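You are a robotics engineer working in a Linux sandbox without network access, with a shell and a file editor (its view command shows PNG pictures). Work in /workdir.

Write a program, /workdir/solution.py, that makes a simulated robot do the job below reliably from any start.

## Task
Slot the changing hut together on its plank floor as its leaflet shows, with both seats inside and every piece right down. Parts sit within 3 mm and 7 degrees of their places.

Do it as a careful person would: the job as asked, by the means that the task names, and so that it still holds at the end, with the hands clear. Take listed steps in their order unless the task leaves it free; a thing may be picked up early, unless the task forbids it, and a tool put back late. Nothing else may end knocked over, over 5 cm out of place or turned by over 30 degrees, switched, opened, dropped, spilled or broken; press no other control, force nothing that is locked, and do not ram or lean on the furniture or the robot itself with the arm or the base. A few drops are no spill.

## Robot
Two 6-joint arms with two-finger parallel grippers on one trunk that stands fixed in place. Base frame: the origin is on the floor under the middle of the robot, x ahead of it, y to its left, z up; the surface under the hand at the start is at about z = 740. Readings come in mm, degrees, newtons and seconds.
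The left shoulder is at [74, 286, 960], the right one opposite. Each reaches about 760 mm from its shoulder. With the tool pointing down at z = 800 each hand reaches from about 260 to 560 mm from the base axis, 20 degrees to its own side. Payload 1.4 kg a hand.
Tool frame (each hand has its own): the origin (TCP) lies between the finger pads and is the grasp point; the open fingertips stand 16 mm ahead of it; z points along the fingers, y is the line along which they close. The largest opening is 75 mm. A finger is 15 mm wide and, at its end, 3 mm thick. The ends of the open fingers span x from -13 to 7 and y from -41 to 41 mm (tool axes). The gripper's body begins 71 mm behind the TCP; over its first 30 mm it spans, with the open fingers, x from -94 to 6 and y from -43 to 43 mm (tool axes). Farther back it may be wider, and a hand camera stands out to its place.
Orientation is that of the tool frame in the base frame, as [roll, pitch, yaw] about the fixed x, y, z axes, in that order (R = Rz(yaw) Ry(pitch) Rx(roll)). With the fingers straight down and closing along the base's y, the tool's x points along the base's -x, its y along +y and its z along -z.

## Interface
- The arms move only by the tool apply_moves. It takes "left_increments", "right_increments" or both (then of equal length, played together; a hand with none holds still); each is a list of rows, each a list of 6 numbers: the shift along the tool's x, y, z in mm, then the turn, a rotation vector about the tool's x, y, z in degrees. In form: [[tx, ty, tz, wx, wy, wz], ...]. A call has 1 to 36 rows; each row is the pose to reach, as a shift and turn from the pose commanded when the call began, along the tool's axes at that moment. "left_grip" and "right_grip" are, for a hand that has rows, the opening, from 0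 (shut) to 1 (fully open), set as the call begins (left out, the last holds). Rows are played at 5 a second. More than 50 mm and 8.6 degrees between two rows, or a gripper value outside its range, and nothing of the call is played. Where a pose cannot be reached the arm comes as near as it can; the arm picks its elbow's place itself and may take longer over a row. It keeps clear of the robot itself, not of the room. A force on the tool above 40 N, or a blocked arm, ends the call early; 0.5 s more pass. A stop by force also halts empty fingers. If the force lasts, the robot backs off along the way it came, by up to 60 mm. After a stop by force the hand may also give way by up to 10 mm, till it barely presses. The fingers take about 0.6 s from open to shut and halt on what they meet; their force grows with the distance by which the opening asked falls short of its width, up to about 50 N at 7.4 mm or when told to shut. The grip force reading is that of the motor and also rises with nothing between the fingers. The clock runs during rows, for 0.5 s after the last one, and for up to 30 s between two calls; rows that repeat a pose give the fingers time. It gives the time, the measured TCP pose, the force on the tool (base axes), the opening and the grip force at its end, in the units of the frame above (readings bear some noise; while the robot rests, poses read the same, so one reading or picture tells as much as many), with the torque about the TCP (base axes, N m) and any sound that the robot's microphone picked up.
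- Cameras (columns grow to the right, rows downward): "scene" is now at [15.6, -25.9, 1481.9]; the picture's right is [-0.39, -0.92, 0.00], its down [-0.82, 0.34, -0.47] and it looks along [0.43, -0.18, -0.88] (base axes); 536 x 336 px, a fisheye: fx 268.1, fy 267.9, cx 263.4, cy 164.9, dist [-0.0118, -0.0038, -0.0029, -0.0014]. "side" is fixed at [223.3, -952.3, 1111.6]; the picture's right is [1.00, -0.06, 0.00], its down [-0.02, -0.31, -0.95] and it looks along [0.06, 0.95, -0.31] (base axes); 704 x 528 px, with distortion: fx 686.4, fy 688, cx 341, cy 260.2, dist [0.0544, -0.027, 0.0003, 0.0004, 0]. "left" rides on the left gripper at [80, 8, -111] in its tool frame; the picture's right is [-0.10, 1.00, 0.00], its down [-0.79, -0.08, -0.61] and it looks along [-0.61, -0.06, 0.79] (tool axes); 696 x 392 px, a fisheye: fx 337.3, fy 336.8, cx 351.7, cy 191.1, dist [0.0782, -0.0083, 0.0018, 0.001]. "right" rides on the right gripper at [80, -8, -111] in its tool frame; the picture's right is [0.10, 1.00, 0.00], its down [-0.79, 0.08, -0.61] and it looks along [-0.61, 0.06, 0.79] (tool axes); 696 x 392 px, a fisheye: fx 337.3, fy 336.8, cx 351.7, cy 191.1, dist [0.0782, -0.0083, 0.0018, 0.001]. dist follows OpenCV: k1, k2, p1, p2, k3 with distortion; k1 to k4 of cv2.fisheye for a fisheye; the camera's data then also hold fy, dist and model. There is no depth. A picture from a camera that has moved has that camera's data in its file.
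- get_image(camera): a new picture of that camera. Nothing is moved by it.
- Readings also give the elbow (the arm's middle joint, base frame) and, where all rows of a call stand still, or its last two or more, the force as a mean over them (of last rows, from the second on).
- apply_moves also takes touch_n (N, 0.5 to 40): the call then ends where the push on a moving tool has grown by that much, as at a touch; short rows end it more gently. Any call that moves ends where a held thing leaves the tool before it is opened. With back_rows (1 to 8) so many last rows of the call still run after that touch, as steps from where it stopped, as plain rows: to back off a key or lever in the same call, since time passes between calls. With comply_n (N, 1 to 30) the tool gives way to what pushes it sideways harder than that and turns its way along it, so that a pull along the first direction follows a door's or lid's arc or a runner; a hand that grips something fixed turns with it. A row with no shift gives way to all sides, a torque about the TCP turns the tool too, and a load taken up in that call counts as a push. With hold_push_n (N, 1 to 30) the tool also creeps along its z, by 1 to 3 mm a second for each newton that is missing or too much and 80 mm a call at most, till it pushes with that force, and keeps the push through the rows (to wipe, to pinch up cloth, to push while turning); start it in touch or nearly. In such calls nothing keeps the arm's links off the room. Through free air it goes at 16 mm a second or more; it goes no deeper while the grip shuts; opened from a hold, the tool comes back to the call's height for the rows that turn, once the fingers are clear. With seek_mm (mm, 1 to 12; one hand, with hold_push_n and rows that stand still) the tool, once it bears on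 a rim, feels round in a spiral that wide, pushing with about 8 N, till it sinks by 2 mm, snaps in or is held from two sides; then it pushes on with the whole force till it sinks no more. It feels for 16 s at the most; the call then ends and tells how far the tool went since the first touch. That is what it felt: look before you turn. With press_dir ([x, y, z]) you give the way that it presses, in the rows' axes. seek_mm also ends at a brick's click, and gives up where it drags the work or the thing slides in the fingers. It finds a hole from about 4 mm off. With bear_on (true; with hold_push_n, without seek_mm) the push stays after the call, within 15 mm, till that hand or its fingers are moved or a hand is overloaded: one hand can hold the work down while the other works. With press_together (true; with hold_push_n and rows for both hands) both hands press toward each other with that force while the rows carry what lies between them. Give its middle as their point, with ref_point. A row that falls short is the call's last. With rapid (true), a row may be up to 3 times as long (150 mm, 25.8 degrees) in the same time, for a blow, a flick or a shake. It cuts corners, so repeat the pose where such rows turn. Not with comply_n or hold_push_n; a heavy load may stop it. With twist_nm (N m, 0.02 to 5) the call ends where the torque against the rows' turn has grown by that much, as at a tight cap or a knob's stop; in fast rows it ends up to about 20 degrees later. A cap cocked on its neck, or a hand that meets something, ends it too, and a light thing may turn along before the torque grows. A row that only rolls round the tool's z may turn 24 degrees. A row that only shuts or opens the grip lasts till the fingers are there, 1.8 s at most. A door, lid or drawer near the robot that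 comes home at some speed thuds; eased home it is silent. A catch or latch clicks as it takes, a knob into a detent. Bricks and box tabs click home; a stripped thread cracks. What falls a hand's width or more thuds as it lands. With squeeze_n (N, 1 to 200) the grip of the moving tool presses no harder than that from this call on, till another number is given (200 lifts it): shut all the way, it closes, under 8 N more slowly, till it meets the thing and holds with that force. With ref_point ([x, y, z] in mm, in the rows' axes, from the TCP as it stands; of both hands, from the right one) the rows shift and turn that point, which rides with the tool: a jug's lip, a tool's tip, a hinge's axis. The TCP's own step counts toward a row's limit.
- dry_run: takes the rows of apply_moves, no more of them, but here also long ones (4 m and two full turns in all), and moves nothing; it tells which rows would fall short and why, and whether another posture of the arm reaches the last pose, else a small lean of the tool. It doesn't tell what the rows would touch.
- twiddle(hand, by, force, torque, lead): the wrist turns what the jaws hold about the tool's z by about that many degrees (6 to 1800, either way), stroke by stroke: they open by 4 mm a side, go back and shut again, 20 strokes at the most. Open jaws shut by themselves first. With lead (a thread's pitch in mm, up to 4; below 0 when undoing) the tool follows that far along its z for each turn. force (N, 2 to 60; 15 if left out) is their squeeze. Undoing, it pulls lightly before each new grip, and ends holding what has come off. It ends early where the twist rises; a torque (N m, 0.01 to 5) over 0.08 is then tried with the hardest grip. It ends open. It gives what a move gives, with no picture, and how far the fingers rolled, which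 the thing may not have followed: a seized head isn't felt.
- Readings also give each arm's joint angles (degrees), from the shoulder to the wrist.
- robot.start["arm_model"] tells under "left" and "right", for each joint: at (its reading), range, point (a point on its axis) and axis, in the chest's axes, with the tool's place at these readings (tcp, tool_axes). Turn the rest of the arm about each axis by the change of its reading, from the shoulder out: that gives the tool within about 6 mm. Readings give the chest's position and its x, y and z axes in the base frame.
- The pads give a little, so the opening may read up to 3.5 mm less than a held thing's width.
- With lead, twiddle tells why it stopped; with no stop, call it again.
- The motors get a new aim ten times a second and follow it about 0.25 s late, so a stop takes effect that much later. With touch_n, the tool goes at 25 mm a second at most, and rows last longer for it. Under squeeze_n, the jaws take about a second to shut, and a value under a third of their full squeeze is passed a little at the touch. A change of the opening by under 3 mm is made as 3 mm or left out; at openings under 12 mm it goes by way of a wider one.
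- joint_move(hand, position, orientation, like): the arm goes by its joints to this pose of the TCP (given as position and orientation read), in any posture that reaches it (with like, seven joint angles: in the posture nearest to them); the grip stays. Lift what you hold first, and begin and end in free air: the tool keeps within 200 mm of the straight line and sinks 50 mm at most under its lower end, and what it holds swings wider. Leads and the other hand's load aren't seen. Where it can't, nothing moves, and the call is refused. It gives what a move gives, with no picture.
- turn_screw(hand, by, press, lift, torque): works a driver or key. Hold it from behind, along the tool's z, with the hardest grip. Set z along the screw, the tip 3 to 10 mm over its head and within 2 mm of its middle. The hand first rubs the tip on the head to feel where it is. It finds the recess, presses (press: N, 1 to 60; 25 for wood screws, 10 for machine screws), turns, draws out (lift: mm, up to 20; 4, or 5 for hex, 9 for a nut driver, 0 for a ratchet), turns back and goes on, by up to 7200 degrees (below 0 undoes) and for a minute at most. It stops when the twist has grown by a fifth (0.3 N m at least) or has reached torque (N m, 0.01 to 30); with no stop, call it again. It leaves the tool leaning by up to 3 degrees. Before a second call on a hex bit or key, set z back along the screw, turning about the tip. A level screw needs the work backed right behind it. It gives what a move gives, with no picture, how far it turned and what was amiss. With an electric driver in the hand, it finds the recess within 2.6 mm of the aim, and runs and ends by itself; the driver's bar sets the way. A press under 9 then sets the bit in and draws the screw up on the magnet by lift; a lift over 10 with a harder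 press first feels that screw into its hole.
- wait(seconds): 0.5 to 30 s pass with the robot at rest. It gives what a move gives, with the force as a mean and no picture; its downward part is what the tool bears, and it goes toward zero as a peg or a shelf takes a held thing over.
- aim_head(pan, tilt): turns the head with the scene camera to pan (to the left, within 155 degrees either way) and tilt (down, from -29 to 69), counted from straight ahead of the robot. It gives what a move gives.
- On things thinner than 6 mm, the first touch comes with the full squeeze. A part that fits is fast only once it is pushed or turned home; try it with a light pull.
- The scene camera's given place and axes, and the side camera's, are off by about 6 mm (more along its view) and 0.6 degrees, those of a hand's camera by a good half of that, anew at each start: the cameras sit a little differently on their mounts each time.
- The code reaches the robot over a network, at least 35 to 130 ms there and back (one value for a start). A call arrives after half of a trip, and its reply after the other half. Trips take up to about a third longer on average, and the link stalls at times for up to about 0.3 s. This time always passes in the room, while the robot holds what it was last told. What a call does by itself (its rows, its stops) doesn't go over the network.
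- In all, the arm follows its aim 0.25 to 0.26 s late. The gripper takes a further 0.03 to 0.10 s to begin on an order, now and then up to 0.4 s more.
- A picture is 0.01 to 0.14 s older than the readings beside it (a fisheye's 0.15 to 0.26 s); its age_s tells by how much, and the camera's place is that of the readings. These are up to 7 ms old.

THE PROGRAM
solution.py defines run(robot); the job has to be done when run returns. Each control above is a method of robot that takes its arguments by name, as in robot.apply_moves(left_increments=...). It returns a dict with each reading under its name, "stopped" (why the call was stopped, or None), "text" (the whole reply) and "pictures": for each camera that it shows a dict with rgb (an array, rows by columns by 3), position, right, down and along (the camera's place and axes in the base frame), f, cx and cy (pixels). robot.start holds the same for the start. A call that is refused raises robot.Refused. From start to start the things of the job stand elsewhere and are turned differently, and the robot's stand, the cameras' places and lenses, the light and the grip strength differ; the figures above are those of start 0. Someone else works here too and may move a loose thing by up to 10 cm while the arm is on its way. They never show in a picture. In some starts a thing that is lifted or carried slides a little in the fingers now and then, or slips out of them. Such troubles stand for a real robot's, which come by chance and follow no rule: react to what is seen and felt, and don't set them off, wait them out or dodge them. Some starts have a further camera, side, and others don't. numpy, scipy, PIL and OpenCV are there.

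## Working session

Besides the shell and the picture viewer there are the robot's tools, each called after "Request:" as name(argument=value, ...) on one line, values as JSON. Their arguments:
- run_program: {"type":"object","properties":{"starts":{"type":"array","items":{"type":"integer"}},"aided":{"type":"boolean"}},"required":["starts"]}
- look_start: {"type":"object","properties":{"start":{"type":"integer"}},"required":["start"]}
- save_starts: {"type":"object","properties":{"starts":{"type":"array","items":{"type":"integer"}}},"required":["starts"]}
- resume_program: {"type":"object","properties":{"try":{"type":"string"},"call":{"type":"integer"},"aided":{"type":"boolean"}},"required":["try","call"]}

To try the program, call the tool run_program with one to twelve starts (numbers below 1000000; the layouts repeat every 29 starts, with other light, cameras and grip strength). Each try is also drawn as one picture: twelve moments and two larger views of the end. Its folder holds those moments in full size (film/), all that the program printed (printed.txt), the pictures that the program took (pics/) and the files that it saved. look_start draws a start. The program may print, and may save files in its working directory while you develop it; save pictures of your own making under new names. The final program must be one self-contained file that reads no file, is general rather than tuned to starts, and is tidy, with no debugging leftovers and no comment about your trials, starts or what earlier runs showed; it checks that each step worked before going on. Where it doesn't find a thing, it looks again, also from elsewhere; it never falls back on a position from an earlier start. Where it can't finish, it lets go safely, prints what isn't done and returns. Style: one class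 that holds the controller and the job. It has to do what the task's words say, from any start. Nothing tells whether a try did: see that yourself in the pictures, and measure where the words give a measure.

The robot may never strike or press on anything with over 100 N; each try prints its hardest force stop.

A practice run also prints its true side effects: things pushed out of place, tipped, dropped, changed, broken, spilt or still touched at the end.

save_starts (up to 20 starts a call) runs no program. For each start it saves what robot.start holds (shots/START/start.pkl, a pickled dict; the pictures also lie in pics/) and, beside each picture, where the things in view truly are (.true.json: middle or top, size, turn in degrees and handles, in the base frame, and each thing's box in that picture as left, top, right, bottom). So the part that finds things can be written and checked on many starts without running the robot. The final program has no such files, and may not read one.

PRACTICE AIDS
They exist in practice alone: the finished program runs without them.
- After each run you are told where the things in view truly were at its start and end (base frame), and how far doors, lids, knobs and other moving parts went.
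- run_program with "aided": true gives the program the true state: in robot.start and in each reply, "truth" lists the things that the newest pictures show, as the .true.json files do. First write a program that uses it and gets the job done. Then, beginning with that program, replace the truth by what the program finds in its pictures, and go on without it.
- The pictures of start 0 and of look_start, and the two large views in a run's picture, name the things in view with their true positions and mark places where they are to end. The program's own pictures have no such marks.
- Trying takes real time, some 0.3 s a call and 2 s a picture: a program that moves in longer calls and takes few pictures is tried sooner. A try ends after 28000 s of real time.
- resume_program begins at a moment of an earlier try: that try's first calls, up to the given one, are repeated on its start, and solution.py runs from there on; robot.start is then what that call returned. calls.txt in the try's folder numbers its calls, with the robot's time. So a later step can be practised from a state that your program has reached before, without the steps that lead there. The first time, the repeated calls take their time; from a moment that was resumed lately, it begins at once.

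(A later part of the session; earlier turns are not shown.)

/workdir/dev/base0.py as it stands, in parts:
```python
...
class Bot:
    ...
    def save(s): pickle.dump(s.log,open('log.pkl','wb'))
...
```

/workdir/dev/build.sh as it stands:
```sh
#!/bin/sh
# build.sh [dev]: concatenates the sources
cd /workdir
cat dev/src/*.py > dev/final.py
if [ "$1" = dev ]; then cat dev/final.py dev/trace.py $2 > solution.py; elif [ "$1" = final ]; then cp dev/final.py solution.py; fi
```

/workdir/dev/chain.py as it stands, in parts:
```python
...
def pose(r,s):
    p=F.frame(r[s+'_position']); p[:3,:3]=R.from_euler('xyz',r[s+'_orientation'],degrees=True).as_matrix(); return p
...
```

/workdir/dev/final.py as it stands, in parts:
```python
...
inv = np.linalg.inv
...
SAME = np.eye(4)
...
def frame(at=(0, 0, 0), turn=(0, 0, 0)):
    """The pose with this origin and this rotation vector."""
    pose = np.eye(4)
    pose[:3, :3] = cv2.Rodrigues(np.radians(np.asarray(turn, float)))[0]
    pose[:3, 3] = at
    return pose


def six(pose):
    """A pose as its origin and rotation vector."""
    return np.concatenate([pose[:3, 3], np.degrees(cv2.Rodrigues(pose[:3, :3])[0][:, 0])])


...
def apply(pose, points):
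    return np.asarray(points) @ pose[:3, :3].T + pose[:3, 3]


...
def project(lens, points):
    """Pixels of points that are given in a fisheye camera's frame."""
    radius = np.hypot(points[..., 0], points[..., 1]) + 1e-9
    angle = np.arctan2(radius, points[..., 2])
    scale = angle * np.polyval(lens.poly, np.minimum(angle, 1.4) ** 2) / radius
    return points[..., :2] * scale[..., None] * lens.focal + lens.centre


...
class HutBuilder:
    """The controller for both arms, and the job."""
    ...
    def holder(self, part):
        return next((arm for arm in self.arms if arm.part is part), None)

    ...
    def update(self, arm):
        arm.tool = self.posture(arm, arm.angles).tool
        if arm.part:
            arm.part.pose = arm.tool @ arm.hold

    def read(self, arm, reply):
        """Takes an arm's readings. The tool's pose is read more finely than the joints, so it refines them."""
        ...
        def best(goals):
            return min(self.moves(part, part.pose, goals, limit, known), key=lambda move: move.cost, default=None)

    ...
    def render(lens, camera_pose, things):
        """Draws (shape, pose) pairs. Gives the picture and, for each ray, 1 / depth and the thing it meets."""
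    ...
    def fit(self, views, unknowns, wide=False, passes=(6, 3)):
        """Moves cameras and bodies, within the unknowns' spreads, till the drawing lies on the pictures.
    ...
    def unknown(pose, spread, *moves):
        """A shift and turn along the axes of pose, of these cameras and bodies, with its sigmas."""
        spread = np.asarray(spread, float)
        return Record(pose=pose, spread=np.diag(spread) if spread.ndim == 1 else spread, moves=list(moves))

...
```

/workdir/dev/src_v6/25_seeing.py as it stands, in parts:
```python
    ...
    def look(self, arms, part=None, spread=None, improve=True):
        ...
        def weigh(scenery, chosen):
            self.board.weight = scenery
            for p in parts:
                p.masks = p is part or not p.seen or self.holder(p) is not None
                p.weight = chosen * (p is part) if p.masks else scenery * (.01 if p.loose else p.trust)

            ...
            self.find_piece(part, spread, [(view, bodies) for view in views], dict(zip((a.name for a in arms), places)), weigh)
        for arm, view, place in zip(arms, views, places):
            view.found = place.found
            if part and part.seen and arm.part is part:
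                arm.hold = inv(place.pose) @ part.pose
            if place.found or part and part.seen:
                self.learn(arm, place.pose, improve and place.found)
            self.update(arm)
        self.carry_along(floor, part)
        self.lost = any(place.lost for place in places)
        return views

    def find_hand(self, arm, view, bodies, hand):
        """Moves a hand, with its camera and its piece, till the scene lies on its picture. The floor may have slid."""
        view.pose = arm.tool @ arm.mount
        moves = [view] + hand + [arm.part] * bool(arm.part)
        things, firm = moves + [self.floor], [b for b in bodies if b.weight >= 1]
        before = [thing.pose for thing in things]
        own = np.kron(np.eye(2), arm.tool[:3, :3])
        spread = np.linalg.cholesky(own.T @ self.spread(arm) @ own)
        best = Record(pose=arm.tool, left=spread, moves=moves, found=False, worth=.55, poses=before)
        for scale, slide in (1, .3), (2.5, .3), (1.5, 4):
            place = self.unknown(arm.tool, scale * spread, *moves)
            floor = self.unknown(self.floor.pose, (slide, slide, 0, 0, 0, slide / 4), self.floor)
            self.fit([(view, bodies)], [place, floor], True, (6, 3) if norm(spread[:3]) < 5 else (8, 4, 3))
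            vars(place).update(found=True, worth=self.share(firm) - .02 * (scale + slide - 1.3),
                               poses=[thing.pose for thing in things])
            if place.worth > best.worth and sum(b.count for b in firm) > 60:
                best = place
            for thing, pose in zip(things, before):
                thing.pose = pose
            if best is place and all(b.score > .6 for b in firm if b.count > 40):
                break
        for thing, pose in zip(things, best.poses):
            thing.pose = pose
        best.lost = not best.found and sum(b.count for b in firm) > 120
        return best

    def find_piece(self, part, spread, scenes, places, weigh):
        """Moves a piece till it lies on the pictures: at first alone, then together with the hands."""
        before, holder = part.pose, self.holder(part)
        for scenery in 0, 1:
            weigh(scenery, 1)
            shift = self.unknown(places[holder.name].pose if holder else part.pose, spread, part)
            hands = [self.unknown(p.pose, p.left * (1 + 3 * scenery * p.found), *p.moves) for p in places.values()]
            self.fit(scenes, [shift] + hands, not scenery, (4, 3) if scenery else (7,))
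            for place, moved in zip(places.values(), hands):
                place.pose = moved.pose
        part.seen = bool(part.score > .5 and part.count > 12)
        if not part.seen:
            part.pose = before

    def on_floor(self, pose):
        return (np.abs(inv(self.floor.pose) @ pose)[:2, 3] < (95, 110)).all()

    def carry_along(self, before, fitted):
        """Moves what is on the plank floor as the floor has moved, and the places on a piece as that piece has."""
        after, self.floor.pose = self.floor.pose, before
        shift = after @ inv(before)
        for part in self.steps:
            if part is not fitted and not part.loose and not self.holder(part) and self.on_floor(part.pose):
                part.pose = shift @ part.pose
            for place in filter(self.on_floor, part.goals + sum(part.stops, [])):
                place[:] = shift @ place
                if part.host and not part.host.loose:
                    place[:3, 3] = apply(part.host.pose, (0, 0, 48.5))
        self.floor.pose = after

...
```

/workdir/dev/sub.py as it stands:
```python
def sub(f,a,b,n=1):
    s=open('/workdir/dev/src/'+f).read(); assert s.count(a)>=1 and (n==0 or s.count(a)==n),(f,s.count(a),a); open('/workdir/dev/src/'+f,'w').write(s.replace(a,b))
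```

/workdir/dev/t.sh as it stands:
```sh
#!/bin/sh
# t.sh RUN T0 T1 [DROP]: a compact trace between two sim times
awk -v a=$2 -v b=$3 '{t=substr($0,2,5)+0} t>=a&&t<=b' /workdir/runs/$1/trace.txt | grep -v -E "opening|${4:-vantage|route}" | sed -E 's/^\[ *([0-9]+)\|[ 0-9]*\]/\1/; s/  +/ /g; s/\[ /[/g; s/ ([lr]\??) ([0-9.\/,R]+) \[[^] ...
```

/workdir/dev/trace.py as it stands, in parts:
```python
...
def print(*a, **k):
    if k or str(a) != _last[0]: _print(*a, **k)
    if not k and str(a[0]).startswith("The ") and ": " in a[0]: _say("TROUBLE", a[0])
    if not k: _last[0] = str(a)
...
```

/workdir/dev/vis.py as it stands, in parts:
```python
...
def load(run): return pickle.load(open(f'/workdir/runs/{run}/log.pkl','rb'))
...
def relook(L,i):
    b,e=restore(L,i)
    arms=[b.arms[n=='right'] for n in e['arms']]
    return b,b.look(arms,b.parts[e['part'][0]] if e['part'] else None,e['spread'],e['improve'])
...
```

```bash
cd /workdir; cat dev/sub.py; dev/t.sh 022_start46 700 950 "vantage|route" 200 | cut -c1-170 | head -70
```

```text
def sub(f,a,b,n=1):
    s=open('/workdir/dev/src/'+f).read(); assert s.count(a)>=1 and (n==0 or s.count(a)==n),(f,s.count(a),a); open('/workdir/dev/src/'+f,'w').write(s.replace(a,b))
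702 look#222 c260 l .95/170,.95/283 r .86/317,.99/202 | .64/234 inhand [-1.5 0 1.0 -.3 -2.6 .4] togoal [3.2 5.4 95.9 1.1 -1.7 -1.1]
706 glide c261 e92 off [-2.1 -1.3 -2.6] togoal [-1.9 3.0 95.7 .7 .5 -.1]
710 glide c262 e96 off [-2.2 -4.0 12.8] togoal [-5.1 2.3 78.2 0 .9 -.5]
715 shake c263 e97 off [-1.5 1.7 19.4] togoal [2.2 .8 77.2 -.8 -.4 -.7]
715 look#226 c265 l .95/166,.93/267 r .96/299,.99/249 | .51/259 inhand [.1 0 .4 -.2 3.7 .2] togoal [-2.1 1.7 79.2 -.4 3.1 -.9]
720 glide c267 e95 off [-2.5 -1.2 -5.5] togoal [-4.0 5.0 88.3 .3 3.6 -.8]
722 glide c268 e95 off [-1.4 -.3 -4.0] togoal [-1.2 2.2 94.3 .7 .7 .1]
722 look#230 c270 l .95/168,.95/289 r .94/288,.98/189 | .58/233 inhand [-.6 0 -.4 -.1 -.3 0] togoal [-.1 2.0 93.6 .9 .5 .3]
726 glide c271 e95 off [-2.4 .6 -3.7] togoal [0 3.2 94.5 .7 .4 .3]
729 glide c272 e99 off [-2.6 1.2 12.3] togoal [1.5 3.0 77.2 .2 -.3 -.2]
742 shake c274 e100 off [-1.3 -.1 -2.4] togoal [-.5 1.1 71.7 -.1 .3 .2]
746 shake c275 e102 off [0 -.1 -2.6] togoal [-.6 -.1 55.5 0 .4 .2]
746 look#236 c277 l .96/165,.96/296 r .94/285,.99/294 | .59/282 inhand [.7 -.1 -.6 1.0 1.7 -.3] togoal [-4.6 -1.9 56.8 -1.1 2.2 -.1]
750 glide c278 e103 off [.7 -.7 -1.1] togoal [-1.2 -1.1 52.1 -.3 .4 .1]
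753 glide c279 e105 off [.8 .2 11.1] togoal [-.1 -1.5 38.2 -.6 .2 -.1]
759 shake c280 e106 off [1.1 1.4 17.9] togoal [2.0 -2.1 37.7 -1.0 -.5 -.4]
759 look#240 c282 l .96/167,.97/294 r .92/213,.99/319 | .68/243 inhand [9.9 .5 -.7 .5 -3.4 .6] togoal [-3.5 -1.1 32.3 -.9 -4.4 -1.4]
764 glide c284 e104 off [-.9 .7 -4.6] togoal [-3.0 0 42.1 -.7 -4.2 -1.2]
766 glide c285 e98 off [-.4 -.8 -2.1] togoal [-1.0 .3 51.0 -.1 .1 -.1]
766 look#244 c287 l .96/169,.95/292 r .93/311,.98/260 | .60/283 inhand [-1.7 .1 1.2 -.8 .2 .7] togoal [.2 .4 51.0 .7 .7 -.4]
769 glide c288 e99 off [.2 -.2 -2.3] togoal [-.7 -.1 50.9 .1 .4 .1]
772 glide c289 e102 off [.8 3.4 9.6] togoal [4.8 -1.1 36.0 -.3 -1.1 0]
785 shake c291 e102 off [1.2 3.6 7.7] togoal [4.8 -1.5 36.2 -.4 -.9 -.4]
789 shake c292 e102 off [.8 5.3 15.5] togoal [7.4 -1.0 34.7 -.4 -1.6 -.4]
789 look#250 c294 l .95/166,.97/295 r .78/285,.97/310 | .58/278 inhand [-3.2 .1 1.8 -.6 -4.1 .7] togoal [17.6 1.1 32.9 .2 -5.8 -1.0]
794 glide c296 e101 off [-.8 -.5 -5.2] togoal [16.7 2.4 39.4 .6 -5.6 -1.0]
796 glide c297 e97 off [-1.0 1.2 -1.9] togoal [1.7 1.4 51.0 .3 -.3 -.1]
796 look#254 c299 l .95/169,.98/289 r .94/324,.98/311 | .50/279 inhand [0 0 0 0 0 0] togoal [.5 1.2 50.6 .4 -.2 0]
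796 look#255 c301 l .95/167,.97/288 r .94/327,.99/311 | .50/284 inhand [1.8 -.1 -1.6 .1 3.5 -.3] togoal [-6.3 .5 53.5 .2 3.3 .3]
802 glide c302 e99 off [0 -1.7 -4.0] togoal [-2.9 .3 49.5 .1 .9 -.2]
805 glide c303 e102 off [-.2 2.6 10.6] togoal [3.6 0 37.3 -.3 -.8 -.2]
818 shake c305 e102 off [0 5.5 7.9] togoal [7.5 -.2 36.1 -.2 -1.6 0]
822 shake c306 e103 off [.5 6.4 15.8] togoal [9.4 -1.0 34.7 -.5 -2.3 -.3]
822 look#261 c308 l .96/168,.96/289 r .77/288,.99/301 | .51/277 inhand [-3.2 .1 2.5 -.3 -3.5 .4] togoal [19.8 1.3 32.5 -.1 -5.9 -.5]
826 glide c310 e101 off [-1.1 -.5 -5.3] togoal [18.9 3.2 39.2 .4 -5.6 -.6]
829 glide c311 e97 off [-.7 5.5 -3.4] togoal [7.4 1.5 49.0 .7 -1.4 .3]
829 look#265 c313 l .96/169,.95/285 r .95/338,.98/282 | .53/281 inhand [2.5 -.1 -1.6 .4 2.9 -.3] togoal [1.2 .7 50.9 .4 1.4 .7]
833 glide c314 e99 off [-1.2 1.6 -2.9] togoal [1.4 1.4 50.1 .2 .1 .3]
836 glide c315 e101 off [-.1 5.4 9.7] togoal [6.9 -.2 36.2 -.1 -1.2 .3]
848 shake c317 e101 off [-.4 6.1 7.7] togoal [8.0 .3 36.0 -.2 -1.5 -.1]
852 shake c318 e102 off [.2 8.3 15.4] togoal [11.4 -.2 34.3 -.1 -2.4 -.3]
852 look#271 c320 l .95/165,.96/292 r .75/290,.99/308 | .54/259 inhand [-1.0 0 .3 -.3 -2.0 .1] togoal [14.6 .1 34.3 .1 -4.3 -.3]
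857 glide c322 e100 off [-1.6 0 -5.7] togoal [14.4 2.5 41.3 .7 -4.0 -.3]
859 glide c323 e98 off [-1.3 .9 -2.7] togoal [.9 1.9 50.3 .5 0 0]
859 look#275 c325 l .96/168,.96/279 r .95/322,.97/313 | .51/274 inhand [.9 .1 -.3 .1 1.2 -.1] togoal [-2.8 1.0 50.0 .2 1.3 0]
863 glide c326 e98 off [-.6 -1.1 -4.2] togoal [-2.0 1.1 49.2 .3 .7 -.1]
866 glide c327 e101 off [-.5 3.9 10.3] togoal [5.4 .5 36.7 -.1 -1.1 -.1]
879 shake c329 e101 off [.3 4.5 7.9] togoal [6.6 0 36.2 .1 -1.6 -.1]
883 shake c330 e102 off [-.2 6.3 15.7] togoal [9.1 -.1 34.7 -.4 -2.1 -.3]
883 look#281 c332 l .96/164,.95/284 r .76/297,.98/328 | .50/257 inhand [-2.9 0 1.6 -.4 -3.0 .4] togoal [17.3 1.3 33.8 0 -5.3 -.6]
888 glide c334 e100 off [-1.2 -.4 -4.6] togoal [16.4 3.3 40.9 .5 -4.9 -.7]
890 glide c335 e97 off [-1.4 -.4 -3.2] togoal [-.5 2.0 49.8 .4 0 0]
890 look#285 c337 l .96/167,.97/277 r .94/321,.99/329 | .49/261 inhand [0 0 0 0 0 0] togoal [-.8 1.7 49.7 .2 .4 .1]
890 look#286 c339 l .96/166,.97/278 r .93/319,.99/339 | .46/256 inhand [0 0 0 0 0 0] togoal [-.8 1.6 49.7 .2 .4 .1]
895 glide c340 e97 off [-1.0 -.4 -3.2] togoal [-.7 1.2 49.9 .2 .3 0]
898 glide c341 e100 off [-2.1 -.1 2.4] togoal [-.1 2.1 29.4 0 0 0]
902 shake c342 e101 off [-.9 1.6 4.1] togoal [2.2 1.2 24.0 0 -.4 -.5]
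902 look#290 c344 l .96/165,.96/282 r .93/273,1.00/407 | .60/275 inhand [0 .1 .5 .2 1.7 .2] togoal [-1.0 1.7 23.6 .2 .8 -1.0]
910 shake c345 e104 off [-1.9 .1 7.5] togoal [.3 2.5 2.3 .3 -.1 -.5]
910 look#292 c347 l .96/165,.96/281 r .90/197,.99/479 | .64/210 inhand [1.8 -.2 -2.0 -.1 1.2 -.3] togoal [-3.0 1.6 4.7 0 1.4 -.2]
918 shake c348 e105 off [-1.3 -2.0 8.3] togoal [-2.1 1.9 2.4 .3 .1 -.5]
918 look#294 c350 l .96/167,.97/289 r .90/193,.99/484 | .62/202 inhand [-2.3 0 1.7 -.2 -1.4 .1] togoal [.7 1.4 2.4 .3 -1.3 -.5]
926 shake c351 e104 off [-.5 .4 12.3] togoal [1.3 1.0 3.0 .2 -.6 -.6]
926 look#296 c353 l .96/165,.97/278 r .89/189,.97/484 | .65/198 inhand [-.5 .2 1.7 0 -.5 -.1] togoal [3.6 1.3 1.1 .4 -1.2 -.4]
933 shake c354 e104 off [-.6 1.9 13.6] togoal [3.4 .9 1.2 .1 -1.1 -.4]
933 look#298 c356 l .96/164,.96/280 r .89/191,.98/486 | .62/197 inhand [.7 -.1 -.4 0 .4 0] togoal [2.2 1.1 1.4 .2 -.7 -.4]
940 glide c359 e100 off [-2.3 -.6 -4.2]
940 look#302 c361 l .96/164,.95/281 r .96/248,.98/359 | .74/159 moved [-.2 -.2 -2.0 .7 .9 .6] togoal [1.7 1.1 -.1 1.0 0 .2]
949 DONE doorway wall 354 floor [2.1 .6 0 0 0 -.1]
949 PLAN c362 purple door left final=False cost .7 w3 from [-55.0 220.0 44.0] y0 p10 r0 to [60.0 220.0 43.0] y0 p10 r0
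```

```bash
cd /workdir; python3 - <<'E'
import sys; sys.path.insert(0,'dev')
from sub import sub
# floor with its riders
sub('25_seeing.py','''        moves = [view] + hand + [arm.part] * bool(arm.part)
        things, firm = moves + [self.floor], [b for b in bodies if b.weight >= 1]
''','''        moves, hut = [view] + hand + [arm.part] * bool(arm.part), self.with_riders(self.floor)
        things, firm = moves + hut, [b for b in bodies if b.weight >= 1]
''')
sub('25_seeing.py','''(slide, slide, 0, 0, 0, slide / 4), self.floor)''','''(slide, slide, 0, 0, 0, slide / 4), *hut)''')
sub('25_seeing.py','''        before, holder = part.pose, self.holder(part)
''','''        moves, holder = self.with_riders(part), self.holder(part)
        before = [thing.pose for thing in moves]
''')
sub('25_seeing.py','''part.pose, spread, part)
            hands''','''part.pose, spread, *moves)
            hands''')
sub('25_seeing.py','''        if not part.seen:
            part.pose = before
''','''        for thing, pose in zip(moves * (not part.seen), before):
            thing.pose = pose
''')
sub('25_seeing.py','''    def carry_along(self, before, fitted):
        """Moves what is on the plank floor as the floor has moved, and the places on a piece as that piece has."""
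        after, self.floor.pose = self.floor.pose, before
        shift = after @ inv(before)
        for part in self.steps:
            if part is not fitted and not part.loose and not self.holder(part) and self.on_floor(part.pose):
                part.pose = shift @ part.pose
            for place''','''    def with_riders(self, part):
        """A piece and, if it is the plank floor, all that stands in it."""
        standing = [p for p in self.steps if part is self.floor and not p.loose and not self.holder(p)]
        return [part] + [p for p in standing if self.on_floor(p.pose)]

    def carry_along(self, before):
        """Moves the places on the plank floor as the floor has moved, and those on a piece as that piece has."""
        after, self.floor.pose = self.floor.pose, before
        shift = after @ inv(before)
        for part in self.steps:
            for place''')
sub('25_seeing.py','self.carry_along(floor, part)','self.carry_along(floor)')
E
for r in "46 gable" "45 plain" "69 flag" "43 flag" "67 roof"; do set -- $r; echo "== $r"; grep -n -B9 "TROUBLE The $2" runs/022_start$1/trace.txt | grep -v -E "opening|route" | sed -E 's/^[0-9]+[-:]\[ *([0-9]+)\|[ 0-9]*\]/\1/; s/  +/ /g; s/\[ /[/g; s/ F \[[^]]*\]//; s/-0\.0/0/g; s/\b0\.0\b/0/g; s/\b0\././g' | cut -c1-260; done
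```

```text
== 46 gable
322 vantage [-53.6 -217.8 157.6] y30 p40 r-0 (1.6s)
329 look#108 c127 r .92/264,1.00/485 [.7 -.9 -1.5 .3 -.2 .2] l 1.00/404,.93/552 [2.9 2.4 2.3 0 .4 .5] | .82/325 inhand [.4 .1 -2.1 0 -.4 .1] togoal [-7.5 .3 24.1 .4 .5 -1.0]
333 glide c128 e64 off [-1.2 .3 -.6] togoal [-2.0 .6 24.4 .2 .5 .1]
336 glide c129 e68 off [-1.1 -.5 0] togoal [-1.4 -.7 2.0 -.1 .2 0]
341 shake c130 e69 off [-.2 .1 4.6] togoal [0 -.4 -.4 -.3 -.1 0]
341 look#112 c132 r .93/270,.99/482 [-.5 .8 -.2 0 .1 0] l .96/373,.95/698 [-1.0 1.6 .3 .1 -.1 .1] | .73/278 inhand [-.1 0 .2 .2 0 0] togoal [1.0 0 -.4 -.6 -.2 -.1]
348 glide c135 e67 off [-1.1 1.0 -6.0]
348 look#116 c137 r .93/269,.99/483 [.6 -.7 .3 -.1 -.1 -.1] l .99/421,.89/496 [-.1 -.4 0 -.5 0 -.3] | .69/325 moved [1.1 1.0 -.8 5.7 .1 -1.6] togoal [2.4 2.0 -.8 5.1 -.1 -1.8]
353 TROUBLE The gable: it does not sit right.
== 45 plain
539 glide c208 e75 off [.5 3.4 11.4] togoal [4.5 -.5 37.6 0 -1.1 .1]
551 shake c210 e76 off [-.6 -.9 -4.7] togoal [-1.3 .8 24.6 .2 .3 0]
555 shake c211 e77 off [-.7 -.3 -1.2] togoal [-.6 .8 18.9 .2 .2 0]
555 look#185 c213 l 1.00/403,.96/262 [-.3 0 0 0 0 0] r 1.00/107,.85/33 [0 -1.5 .2 .1 0 .1] | .92/548 inhand [.4 0 -.2 0 .2 0] togoal [-1.0 -.5 18.8 .2 .4 0]
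562 shake c214 e79 off [1.2 -.2 6.4] togoal [-.1 -1.4 .4 -.2 -.1 -.1]
562 look#187 c216 l 1.00/403,.95/265 [.5 -.1 -.2 0 0 0] r 1.00/95,1.00/26 [0 .3 -.7 .1 0 -.1] | .93/428 inhand [-.4 0 .3 0 -.1 .1] togoal [.1 -1.3 .9 -.3 -.1 -.2]
569 glide c219 e82 off [-1.3 -1.3 -4.2]
569 look#191 c221 l 1.00/400,.95/249 [-.2 .2 .3 0 0 0] r .89/150,.88/25 [-.8 .5 1.1 -.2 .1 -.1] | .54/344 moved [-5.6 4.5 -2.3 -1.9 2.2 -2.4] togoal [-2.1 -2.5 .8 -3.1 1.3 -2.6]
575 TROUBLE The plain wall: it does not sit right.
== 69 flag
1391 look#462 c537 r .84/260,.94/34,R0.78/190 [0 -.1 -.1 0 0 0] l 1.00/238,1.00/84,R1.00/213 [-.2 0 0 0 0 0] | .81/21 inhand [-.3 .2 .2 .2 -.6 -.1] togoal [1.1 0 4.6 0 -.2 -.1]
1396 look#464 c540 r .83/259,.97/32 [.1 -.1 0 0 0 0] l 1.00/226,.98/96 [-.1 -.4 -.1 0 -.1 0] | .88/433 moved [-.5 .1 .1 0 0 .1] togoal [1.4 .1 -48.5 2.6 .2 -179.8]
1396 look#465 c542 r .85/266,.94/32,R0.76/188 [.1 .1 0 0 0 0] l 1.00/231,.98/104,R0.99/213 [-.1 .1 0 0 0 0] | .58/12 inhand [0 0 0 0 0 0] togoal [1.1 0 1.1 -.2 -.2 .3]
1396 look#466 c544 r .85/266,.94/32,R0.76/188 [-.1 .1 0 0 0 0] l 1.00/232,.98/97,R1.00/216 [0 0 0 0 0 0] | .58/12 inhand [0 0 0 0 0 0] togoal [1.0 .1 1.2 -.2 -.2 .3]
1396 centre
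1407 glide c547 e82 off [.7 -.7 -2.5]
1407 look#470 c549 r .87/261,.94/31 [.4 -.1 -.1 0 0 0] l 1.00/220,1.00/84 [-.1 -.4 .2 .1 .1 0] | .89/388 moved [0 -.1 .1 -.1 -.1 0] togoal [1.4 .2 -48.5 2.5 .3 -179.8]
1407 look#471 c551 r .84/267,.81/32,R0.82/192 [-.2 -.2 .1 0 0 0] l 1.00/225,.98/97,R0.98/180 [-.1 0 0 0 0 0] | 1.00/76 moved [-1.7 .2 -1.4 .6 3.6 5.6] togoal [-.3 -.1 -.1 .4 3.3 5.9]
1414 TROUBLE The flag: it does not sit right.
== 43 flag
1218 glide c449 e61 off [-2.1 -2.6 -6.6]
1218 look#395 c451 l 1.00/320,.59/69 [-.2 -.3 .2 -.1 .1 0] r .96/127,1.00/7 [-1.1 3.0 .9 -.1 -.1 -.4] | .75/433 moved [-.6 .5 .6 .2 .1 -.2] togoal [-.2 .7 -1.3 .1 .4 -.2]
1225 DONE roof 100 floor [-.1 .2 0 0 0 .3]
1225 PLAN c452 flag left final=True cost 1.0 w6 from [-55.0 292.7 24.9] y90 p36 r0 to [29.3 -.1 150.7] y-90 p38 r-0 (1.2s)
1238 look#400 c456 l? .52/337,.00/0,R0.00/0 [1.8 .1 -.1 -.5 .4 .1] | 1.00/47 moved [0 -.1 .1 .2 1.5 .1] togoal [-284.6 -82.9 -135.7 -11.7 .4 179.5]
1238 TROUBLE The flag: the work board or the plank floor has moved.
== 67 roof
1097 look#363 c415 r .94/452,.96/181 [1.5 .7 .1 -.1 -.3 .2] | .95/243 moved [.1 -.3 -.1 -.2 -.4 .1] togoal [-246.0 69.4 -82.1 -.1 .1 -.3]
1101 glide c416 e123 off [-1.3 -.6 -.3]
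1104 glide c417 e125 off [-1.4 0 -1.1]
1108 shut c418 gap 13.8
1109 shut c419 gap 13.5
1112 glide c421 e122 off [-1.7 .5 -3.2] togoal [-250.2 72.9 -57.7 .7 0 0]
1116 vantage [-189.0 78.3 229.7] y20 p40 r0 (4.1s)
1126 !! 424 None ['left hand out of reach, approached as far as the arm can: row 19 (row 19: the arm would meet the other arm; short by 23.0 mm and 2.0 degrees)']
1132 TROUBLE The roof: the left arm stopped short (out of reach).
```

```bash
cd /workdir; dev/build.sh; python3 dev/vis.py 022_start43 400l -d; for r in 43 45 48 52 67 69; do grep -B3 "DONE flag" runs/022_start$r/trace.txt | grep look | tail -1 | sed -E 's/.*\| //' ; done
```

```text
0.99/83 moved [-0.6  0.5 -0.7  3.4  4.4  3.0] togoal [-1.6  0.1  0.0  2.2  3.1  3.8]
0.94/70 moved [-2.4  0.4 -1.9  1.0  2.7 -1.6] togoal [ 0.8  0.0  0.4  1.1  2.0 -1.5]
1.00/85 moved [-0.7  0.5  0.2  1.0  3.9 -4.2] togoal [-0.6  0.0 -0.3  0.7  2.9 -3.6]
1.00/78 moved [-0.7  0.0 -0.1  0.5  4.2  2.1] togoal [-0.5  0.0  0.1  0.4  3.6  2.1]
0.86/94 moved [ 0.7 -0.2 -0.5 -0.6  3.0 -1.6] togoal [-0.7 -0.1 -0.6 -0.5  3.5 -1.7]
1.00/71 moved [ 0.5 -0.2 -2.5  0.4  4.4  2.9] togoal [-0.8 -0.2 -0.3  0.6  4.6  3.2]
```

View /tmp/v.png

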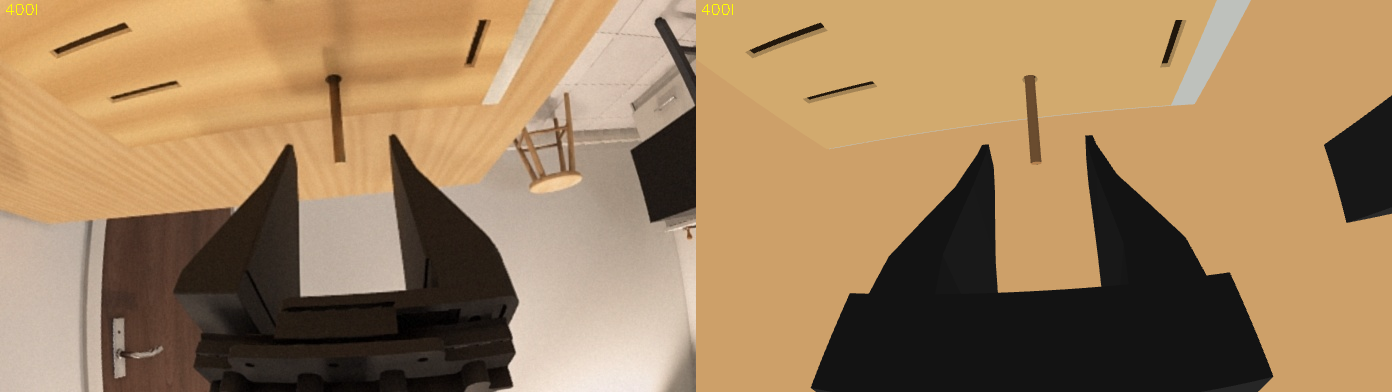

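```bash
cd /workdir; tail -12 runs/022_start45/trace.txt | cut -c1-300; n=$(grep -o "look#[0-9]*" runs/022_start45/trace.txt | tail -1 | cut -c6-); python3 dev/vis.py 022_start45 ${n}l ${n}r -d
```

```text
[ 1168|1925]   look#388 c448 r 0.86/247,0.93/29,R0.75/188 [ 0.0 -0.3  0.1 -0.0 -0.0 -0.0] l 1.00/229,0.99/146,R1.00/201 [-0.1  0.1  0.1 -0.0 -0.0  0.0] | 0.40/15 inhand [ 0.0 -0.0  0.0  0.0  0.0  0.0] togoal [ 2.7 -0.7  2.3 -0.0 -0.8  0.1]
[ 1176|1942]   look#390 c451 r 0.86/240,0.93/30 [-0.3 -0.3  0.1 -0.1  0.0 -0.0] l 1.00/226,0.99/141 [-0.2 -0.8  0.2  0.1  0.0  0.0] | 0.89/418 moved [ 0.3 -0.0  0.1 -0.0 -0.0 -0.0] togoal [   1.6    0.0  -48.5    2.9    0.1 -179.9]
[ 1176|1952]   look#391 c453 r 0.86/245,0.96/28,R0.76/187 [-0.1 -0.1  0.0 -0.0  0.0 -0.0] l 1.00/228,0.99/143,R1.00/204 [-0.1  0.0  0.0 -0.0  0.0 -0.0] | 0.60/10 inhand [ 0.0 -0.0  0.0  0.0  0.0  0.0] togoal [ 2.9 -0.4  2.2  0.1 -0.6  0.1]
[ 1176|1962]   look#392 c455 r 0.86/247,0.96/28,R0.76/185 [ 0.0 -0.2  0.0 -0.0 -0.0  0.0] l 1.00/228,0.99/142,R1.00/204 [-0.1 -0.0  0.0 -0.0 -0.0  0.0] | 0.30/20 inhand [ 0.0 -0.0  0.0  0.0  0.0  0.0] togoal [ 2.9 -0.4  2.2  0.1 -0.7  0.1]
[ 1176|1962]   centre
[ 1182|1972]     opening 42.0
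[ 1186|1978]     glide c458 e68 off [ 0.1  0.6 -2.7] F [ 0.7 -0.6  0.1]
[ 1186|1981]   look#396 c460 r 0.83/241,0.96/28 [ 0.2 -0.0  0.1  0.0 -0.0 -0.0] l 1.00/205,0.96/141 [ 0.2  0.2 -0.0 -0.0  0.1 -0.0] | 0.88/402 moved [ 0.1  0.0 -0.0  0.0  0.0  0.1] togoal [   1.6    0.0  -48.5    3.0    0.0 -179.9]
[ 1186|1984]   look#397 c462 r 0.82/244,0.96/27,R0.77/189 [-0.1  0.0 -0.0  0.0  0.0  0.0] l 1.00/212,0.97/139,R1.00/184 [-0.2 -0.0 -0.0 -0.0  0.0  0.0] | 0.94/70 moved [-2.4  0.4 -1.9  1.0  2.7 -1.6] togoal [ 0.8  0.0  0.4  1.1  2.0 -1.5]
[ 1193|1987] DONE flag 90 floor [ 0.5 -0.9  0.0  0.0  0.0 -0.0]
[ 1193|1988]   route left -> [-95.7 435.6 285.7] y31 p29 r2 top 286 (0.1s)
[ 1199|1991] END rss 288
```

View /tmp/v.png

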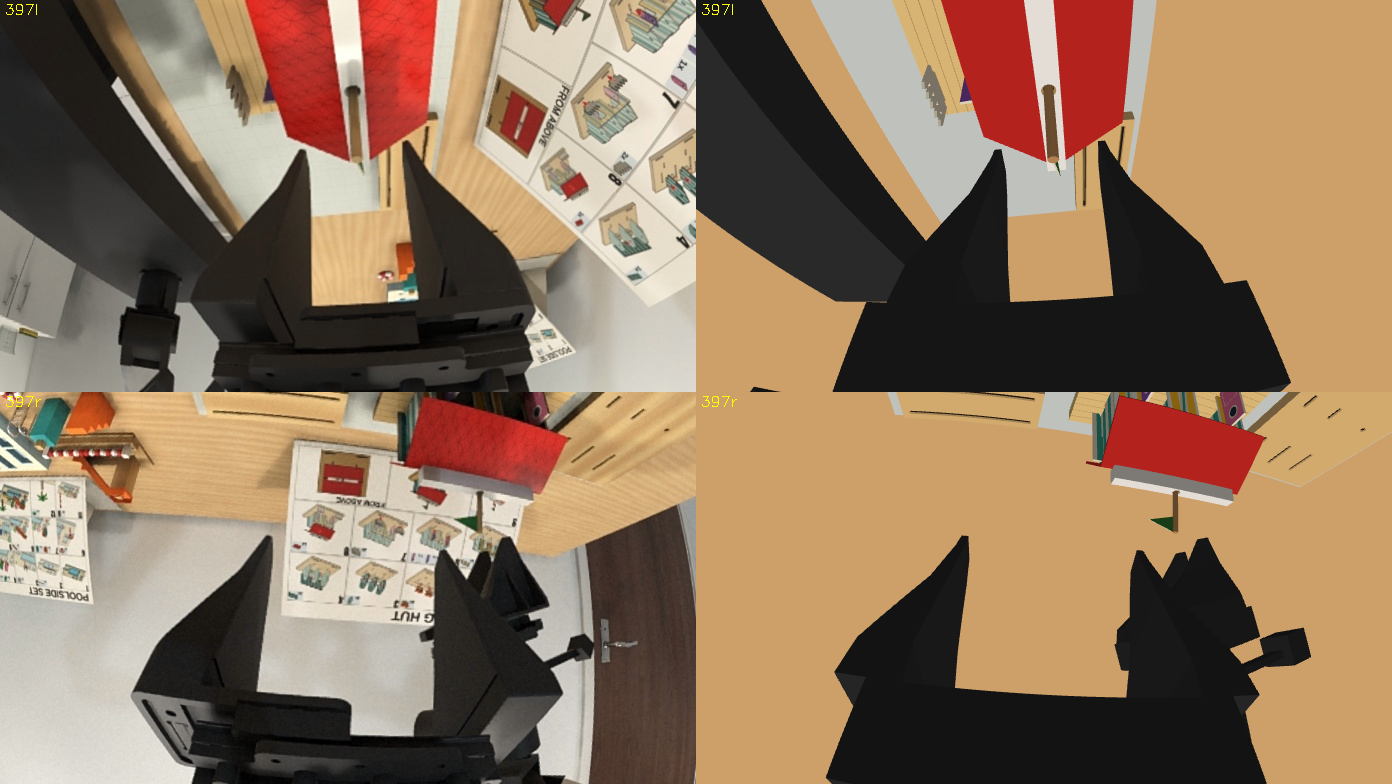

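```bash
cd /workdir; python3 dev/vis.py 022_start45 397l:290,100,430,179 -d; ls runs/022_start45/film | tail -4; python3 - <<'E'
from PIL import Image
a=Image.open('/tmp/v.png'); f=Image.open('/workdir/runs/022_start45/film.png'); print(f.size)
f=f.crop((0,int(f.height*.55),f.width,f.height)); f=f.resize((a.width,int(f.height*a.width/f.width)))
o=Image.new('RGB',(a.width,a.height+f.height)); o.paste(a,(0,0)); o.paste(f,(0,a.height)); o.save('/tmp/v.png')
E
```

```text
08_711s.png
09_926s.png
10_1032s.png
11_1199s.png
(1280, 1000)
```

View /tmp/v.png

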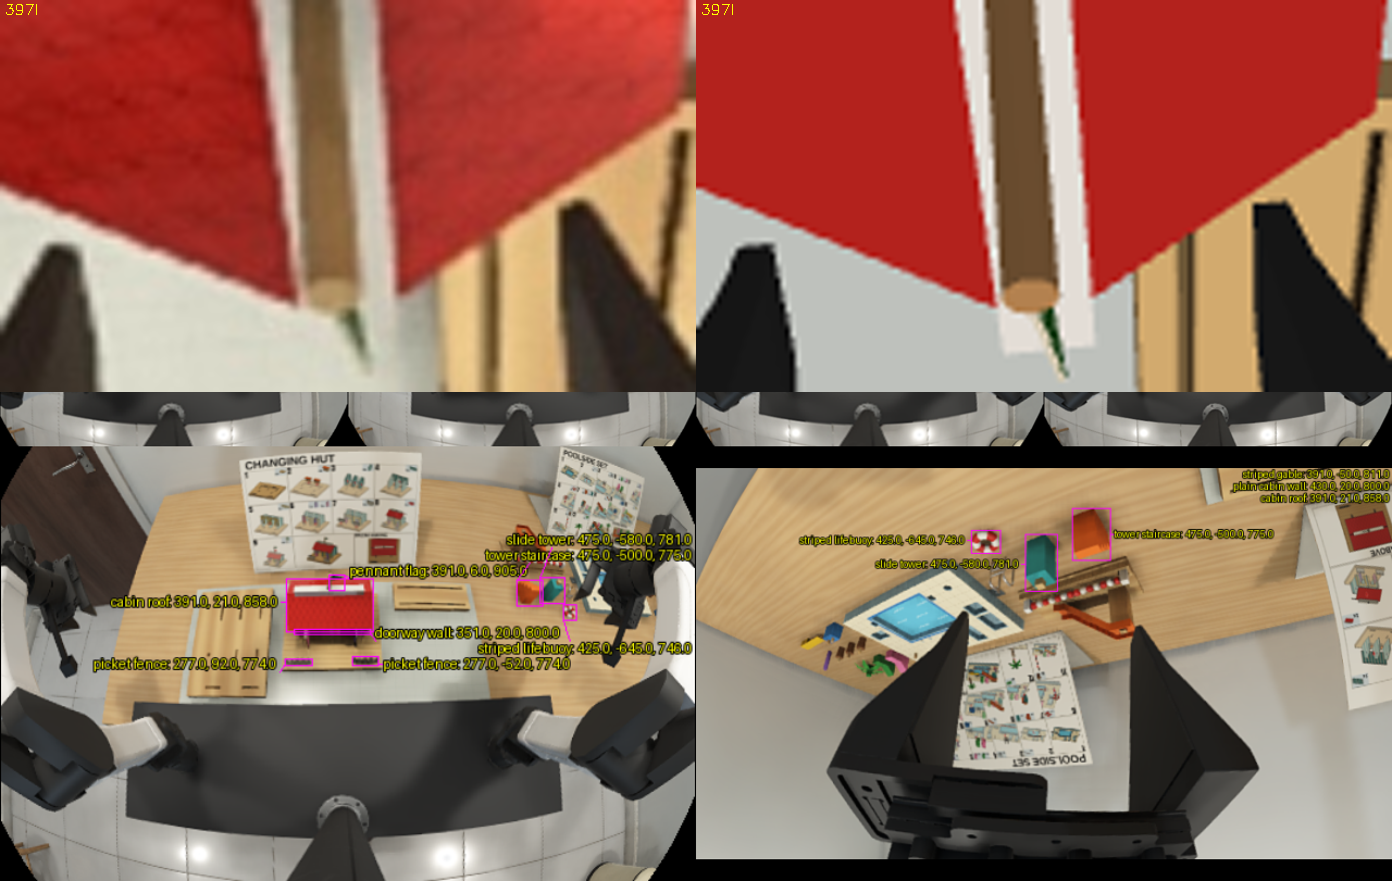

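```bash
cd /workdir; cat > /tmp/q.py <<'E'
exec(open('/workdir/dev/vis.py').read().split("if __name__")[0])
L=load('022_start45')
b,views=relook(L,397)
flag=b.parts[-1]; print(six(inv(flag.goals[0])@flag.pose), six(flag.pose), six(b.parts[-2].pose), six(b.floor.pose), Rotation.from_matrix(flag.pose[:3,:3]).as_euler('ZYX',degrees=True), six(inv(b.base)))
v=[v for v in views if v.camera=='left'][0]
ims=[v.rgb]
for d in (0,3,6):
    things=[(p.shape,p.pose@(frame(turn=(0,0,d)) if p is flag else SAME)) for p in [b.board]+b.parts]
    ims.append(b.render(v.lens,v.pose,things)[0])
cv2.imwrite('/tmp/v.png',np.hstack([cv2.resize(i[140:185,340:380],(360,405),interpolation=cv2.INTER_CUBIC) for i in ims])[...,::-1])
E
python3 /tmp/q.py
```

```text
[ 0.4  0.1 -0.1  1.4  2.8  4.5] [ 30.6   0.2 113.3   4.9   2.5 -85.5] [30.4  0.6 64.9  0.1 -0.1 90.1] [ 0.5 -0.8  0.0  0.0  0.0 -0.0] [-85.5   4.7   1.7] [358.5  21.6 765.4  -0.3  -0.1   0.3]
```

View /tmp/v.png

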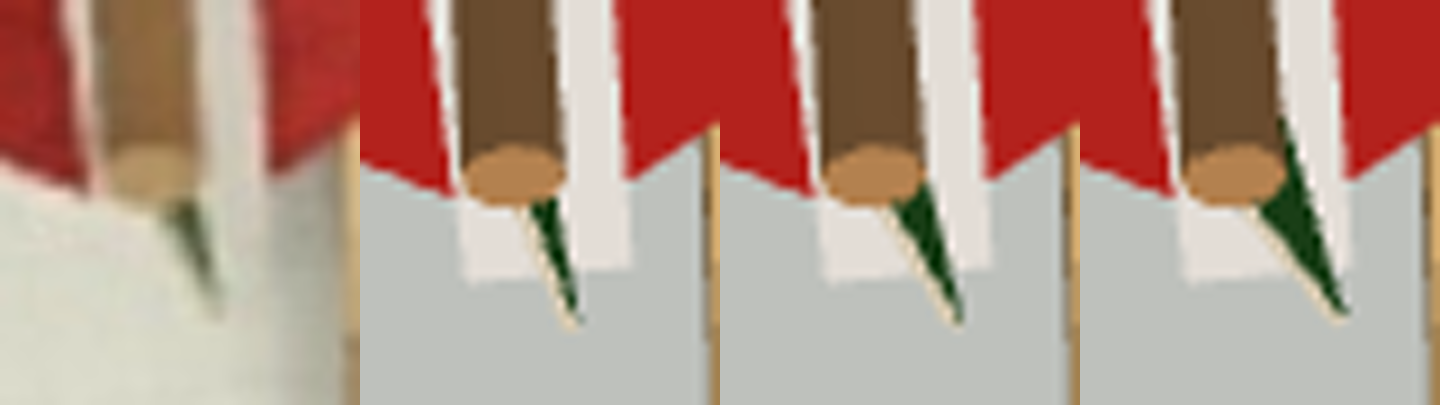

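```bash
cd /workdir; python3 - <<'E'
import sys; sys.path.insert(0,'dev')
from sub import sub
sub('25_seeing.py','''            for place, moved in zip(places.values(), hands):
                place.pose = moved.pose
''','''            for place, moved in zip(places.values(), hands):
                place.pose = moved.pose
        if part.host and not holder:
            weigh(0, 1)
            self.find_turn(part, scenes)
''')
sub('25_seeing.py','''    def on_floor(self, pose):''','''    def find_turn(self, part, scenes):
        """Tries the flag at several turns, since a pennant that is drawn behind its pole gives a fit nothing to go by."""
        pose, results = part.pose, []
        for turn in range(-9, 10, 3):
            part.pose = pose @ frame(turn=(0, 0, turn))
            self.fit(scenes, [self.unknown(part.pose, (.3, .3, .3, .3, .3, 2), part)], False, (3, 3))
            results.append(dict(pose=part.pose, score=part.score, count=part.count))
        vars(part).update(max(results, key=lambda result: result["count"] * (result["score"] - .6)))

    def on_floor(self, pose):''')
sub('25_seeing.py','''        for scale, slide in (1, .3), (2.5, .3), (1.5, 4):''','''        lost = True
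        for scale, slide in (1, .3), (2.5, .3), (1.5, 4):''')
sub('25_seeing.py','''            if place.worth > best.worth and''','''            lost = lost and place.worth < .42
            if place.worth > best.worth and''')
sub('25_seeing.py','best.lost = not best.found and sum','best.lost = lost and sum')
E
dev/build.sh; cat > /tmp/q.py <<'E'
exec(open('/workdir/dev/vis.py').read().split("if __name__")[0])
import re
f=HutBuilder.find_turn
def g(self,part,scenes):
    p0=part.pose; fit=self.fit; out=[]
    def ff(*a):
        fit(*a); out.append(f"{six(inv(part.goals[0])@part.pose)[5]:.1f}:{part.score:.2f}/{part.count}")
    self.fit=ff; f(self,part,scenes); del self.fit
    print('   first',round(six(inv(part.goals[0])@p0)[5],1),*out)
HutBuilder.find_turn=g
rows=[]
for r in sys.argv[1:]:
    L=load(r); n=[i for i,e in enumerate(L['log']) if e['kind']=='look' and e['part']==[13]][-1]
    b,views=relook(L,n); flag=b.parts[-1]; print(r,n,six(inv(flag.goals[0])@flag.pose))
    v=views[-1]; c=project(v.lens,apply(inv(v.pose)@flag.pose,(8,0,58))).astype(int)
    im=b.render(v.lens,v.pose,[(p.shape,p.pose) for p in [b.board]+b.parts])[0]
    rows.append(np.vstack([cv2.resize(i[c[1]-25:c[1]+25,c[0]-20:c[0]+20],(240,300),interpolation=cv2.INTER_CUBIC) for i in (v.rgb,im)]))
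cv2.imwrite('/tmp/v.png',np.hstack(rows)[...,::-1])
E
python3 /tmp/q.py 022_start43 022_start45 022_start48 022_start52 022_start67 022_start69
```

```text
   first 3.3 -2.1:0.98/82 -0.1:0.99/82 1.7:0.99/82 3.5:0.99/83 5.0:0.99/83 6.8:0.99/85 8.7:0.99/87
022_start43 452 [-1.9  0.2 -0.2  2.3  3.2  8.7]
   first 4.5 -1.9:0.94/71 2.7:0.97/70 3.9:1.00/70 4.6:1.00/70 5.2:1.00/74 5.7:1.00/76 7.3:0.97/77
022_start45 397 [ 0.4  0.1 -0.2  1.6  2.8  5.7]
   first -4.0 -10.3:0.93/90 -5.9:0.99/87 -6.0:0.99/85 -3.9:1.00/86 -1.9:1.00/85 0.3:0.99/85 2.5:0.98/85
022_start48 358 [-0.7  0.2 -0.3  0.6  3.0 -3.9]
   first 2.4 -4.2:0.97/76 -1.9:0.99/74 1.2:1.00/78 2.5:1.00/79 3.6:1.00/79 4.1:1.00/81 8.8:0.90/81
022_start52 413 [-0.5  0.1  0.1  0.6  3.7  4.1]
   first -2.3 -9.9:0.76/97 -4.6:0.78/97 -2.8:0.86/91 -2.2:0.86/95 -1.1:0.83/92 2.3:0.78/94 4.3:0.78/91
022_start67 452 [-0.8 -0.1 -0.5 -0.6  3.6 -2.2]
   first 3.1 -3.1:1.00/67 0.1:1.00/67 1.9:1.00/69 3.5:1.00/68 4.9:1.00/67 6.2:0.96/70 8.6:0.96/67
022_start69 500 [-1.0 -0.1 -0.3  0.4  4.8  1.8]
```

View /tmp/v.png

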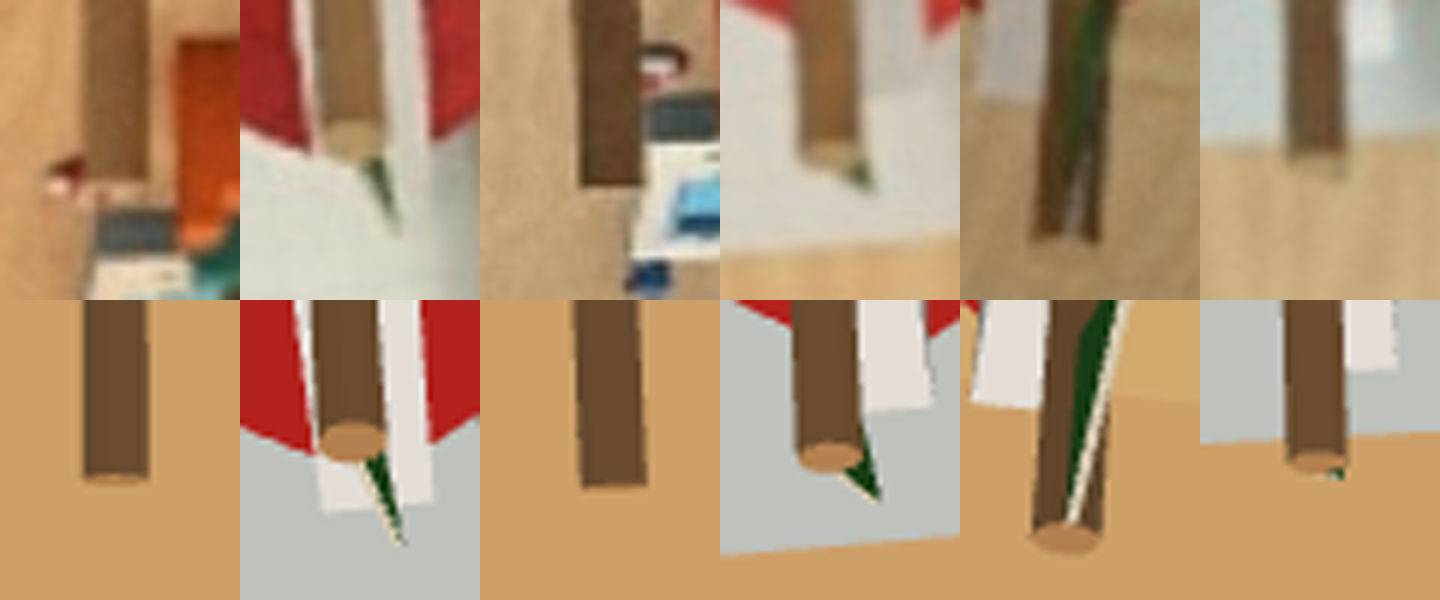

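```bash
cd /workdir; cat > /tmp/q.py <<'E'
exec(open('/workdir/dev/vis.py').read().split("if __name__")[0])
for r in sys.argv[1:]:
    L=load(r); out=[]
    looks=[e for e in L['log'] if e['kind']=='look']
    first=[i for i,e in enumerate(looks) if e['part']==[13]][0]
    def yaw(p): return Rotation.from_matrix(p[:3,:3]).as_euler('ZYX',degrees=True)[0]
    for e in looks[first:]+[dict(state=L['end'],part=[13])]:
        s=e['state']; p=s['parts'][13][0]; h=[a for a in s['arms'] if a['part']==[13]]
        if h:
            y=(inv(p)@h[0]['tool'])[:3,1]; t=f"[{np.degrees(np.arctan(y[0]/y[1])):.1f}]"
        else: t=f"{yaw(p):.1f}"
        if not out or out[-1]!=t: out.append(t)
    print(r,*out)
E
python3 /tmp/q.py 022_start43 022_start45 022_start48 022_start52 022_start67 022_start69
```

```text
022_start43 90.0 90.1 [-0.2] [-2.3] [-4.3] [-5.2] [-5.9] [-6.9] [-7.8] [-8.4] -88.8 -88.7 -85.7
022_start45 90.0 [-0.3] [-0.4] [-0.6] -90.0 -91.6
022_start48 90.0 [0.1] [-1.7] [-2.3] [-3.3] [-3.8] -89.5 -93.7
022_start52 90.0 [0.2] [0.6] [0.7] [0.8] -90.2 -88.0
022_start67 90.0 [0.0] [0.9] [1.2] -90.0 -90.2 [0.0] [-3.6] [-3.5] -90.1 -91.8
022_start69 90.0 [0.1] -89.8 -84.1 [-0.3] [-0.8] [-2.3] [-2.2] [-1.4] -89.8 -86.9
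```

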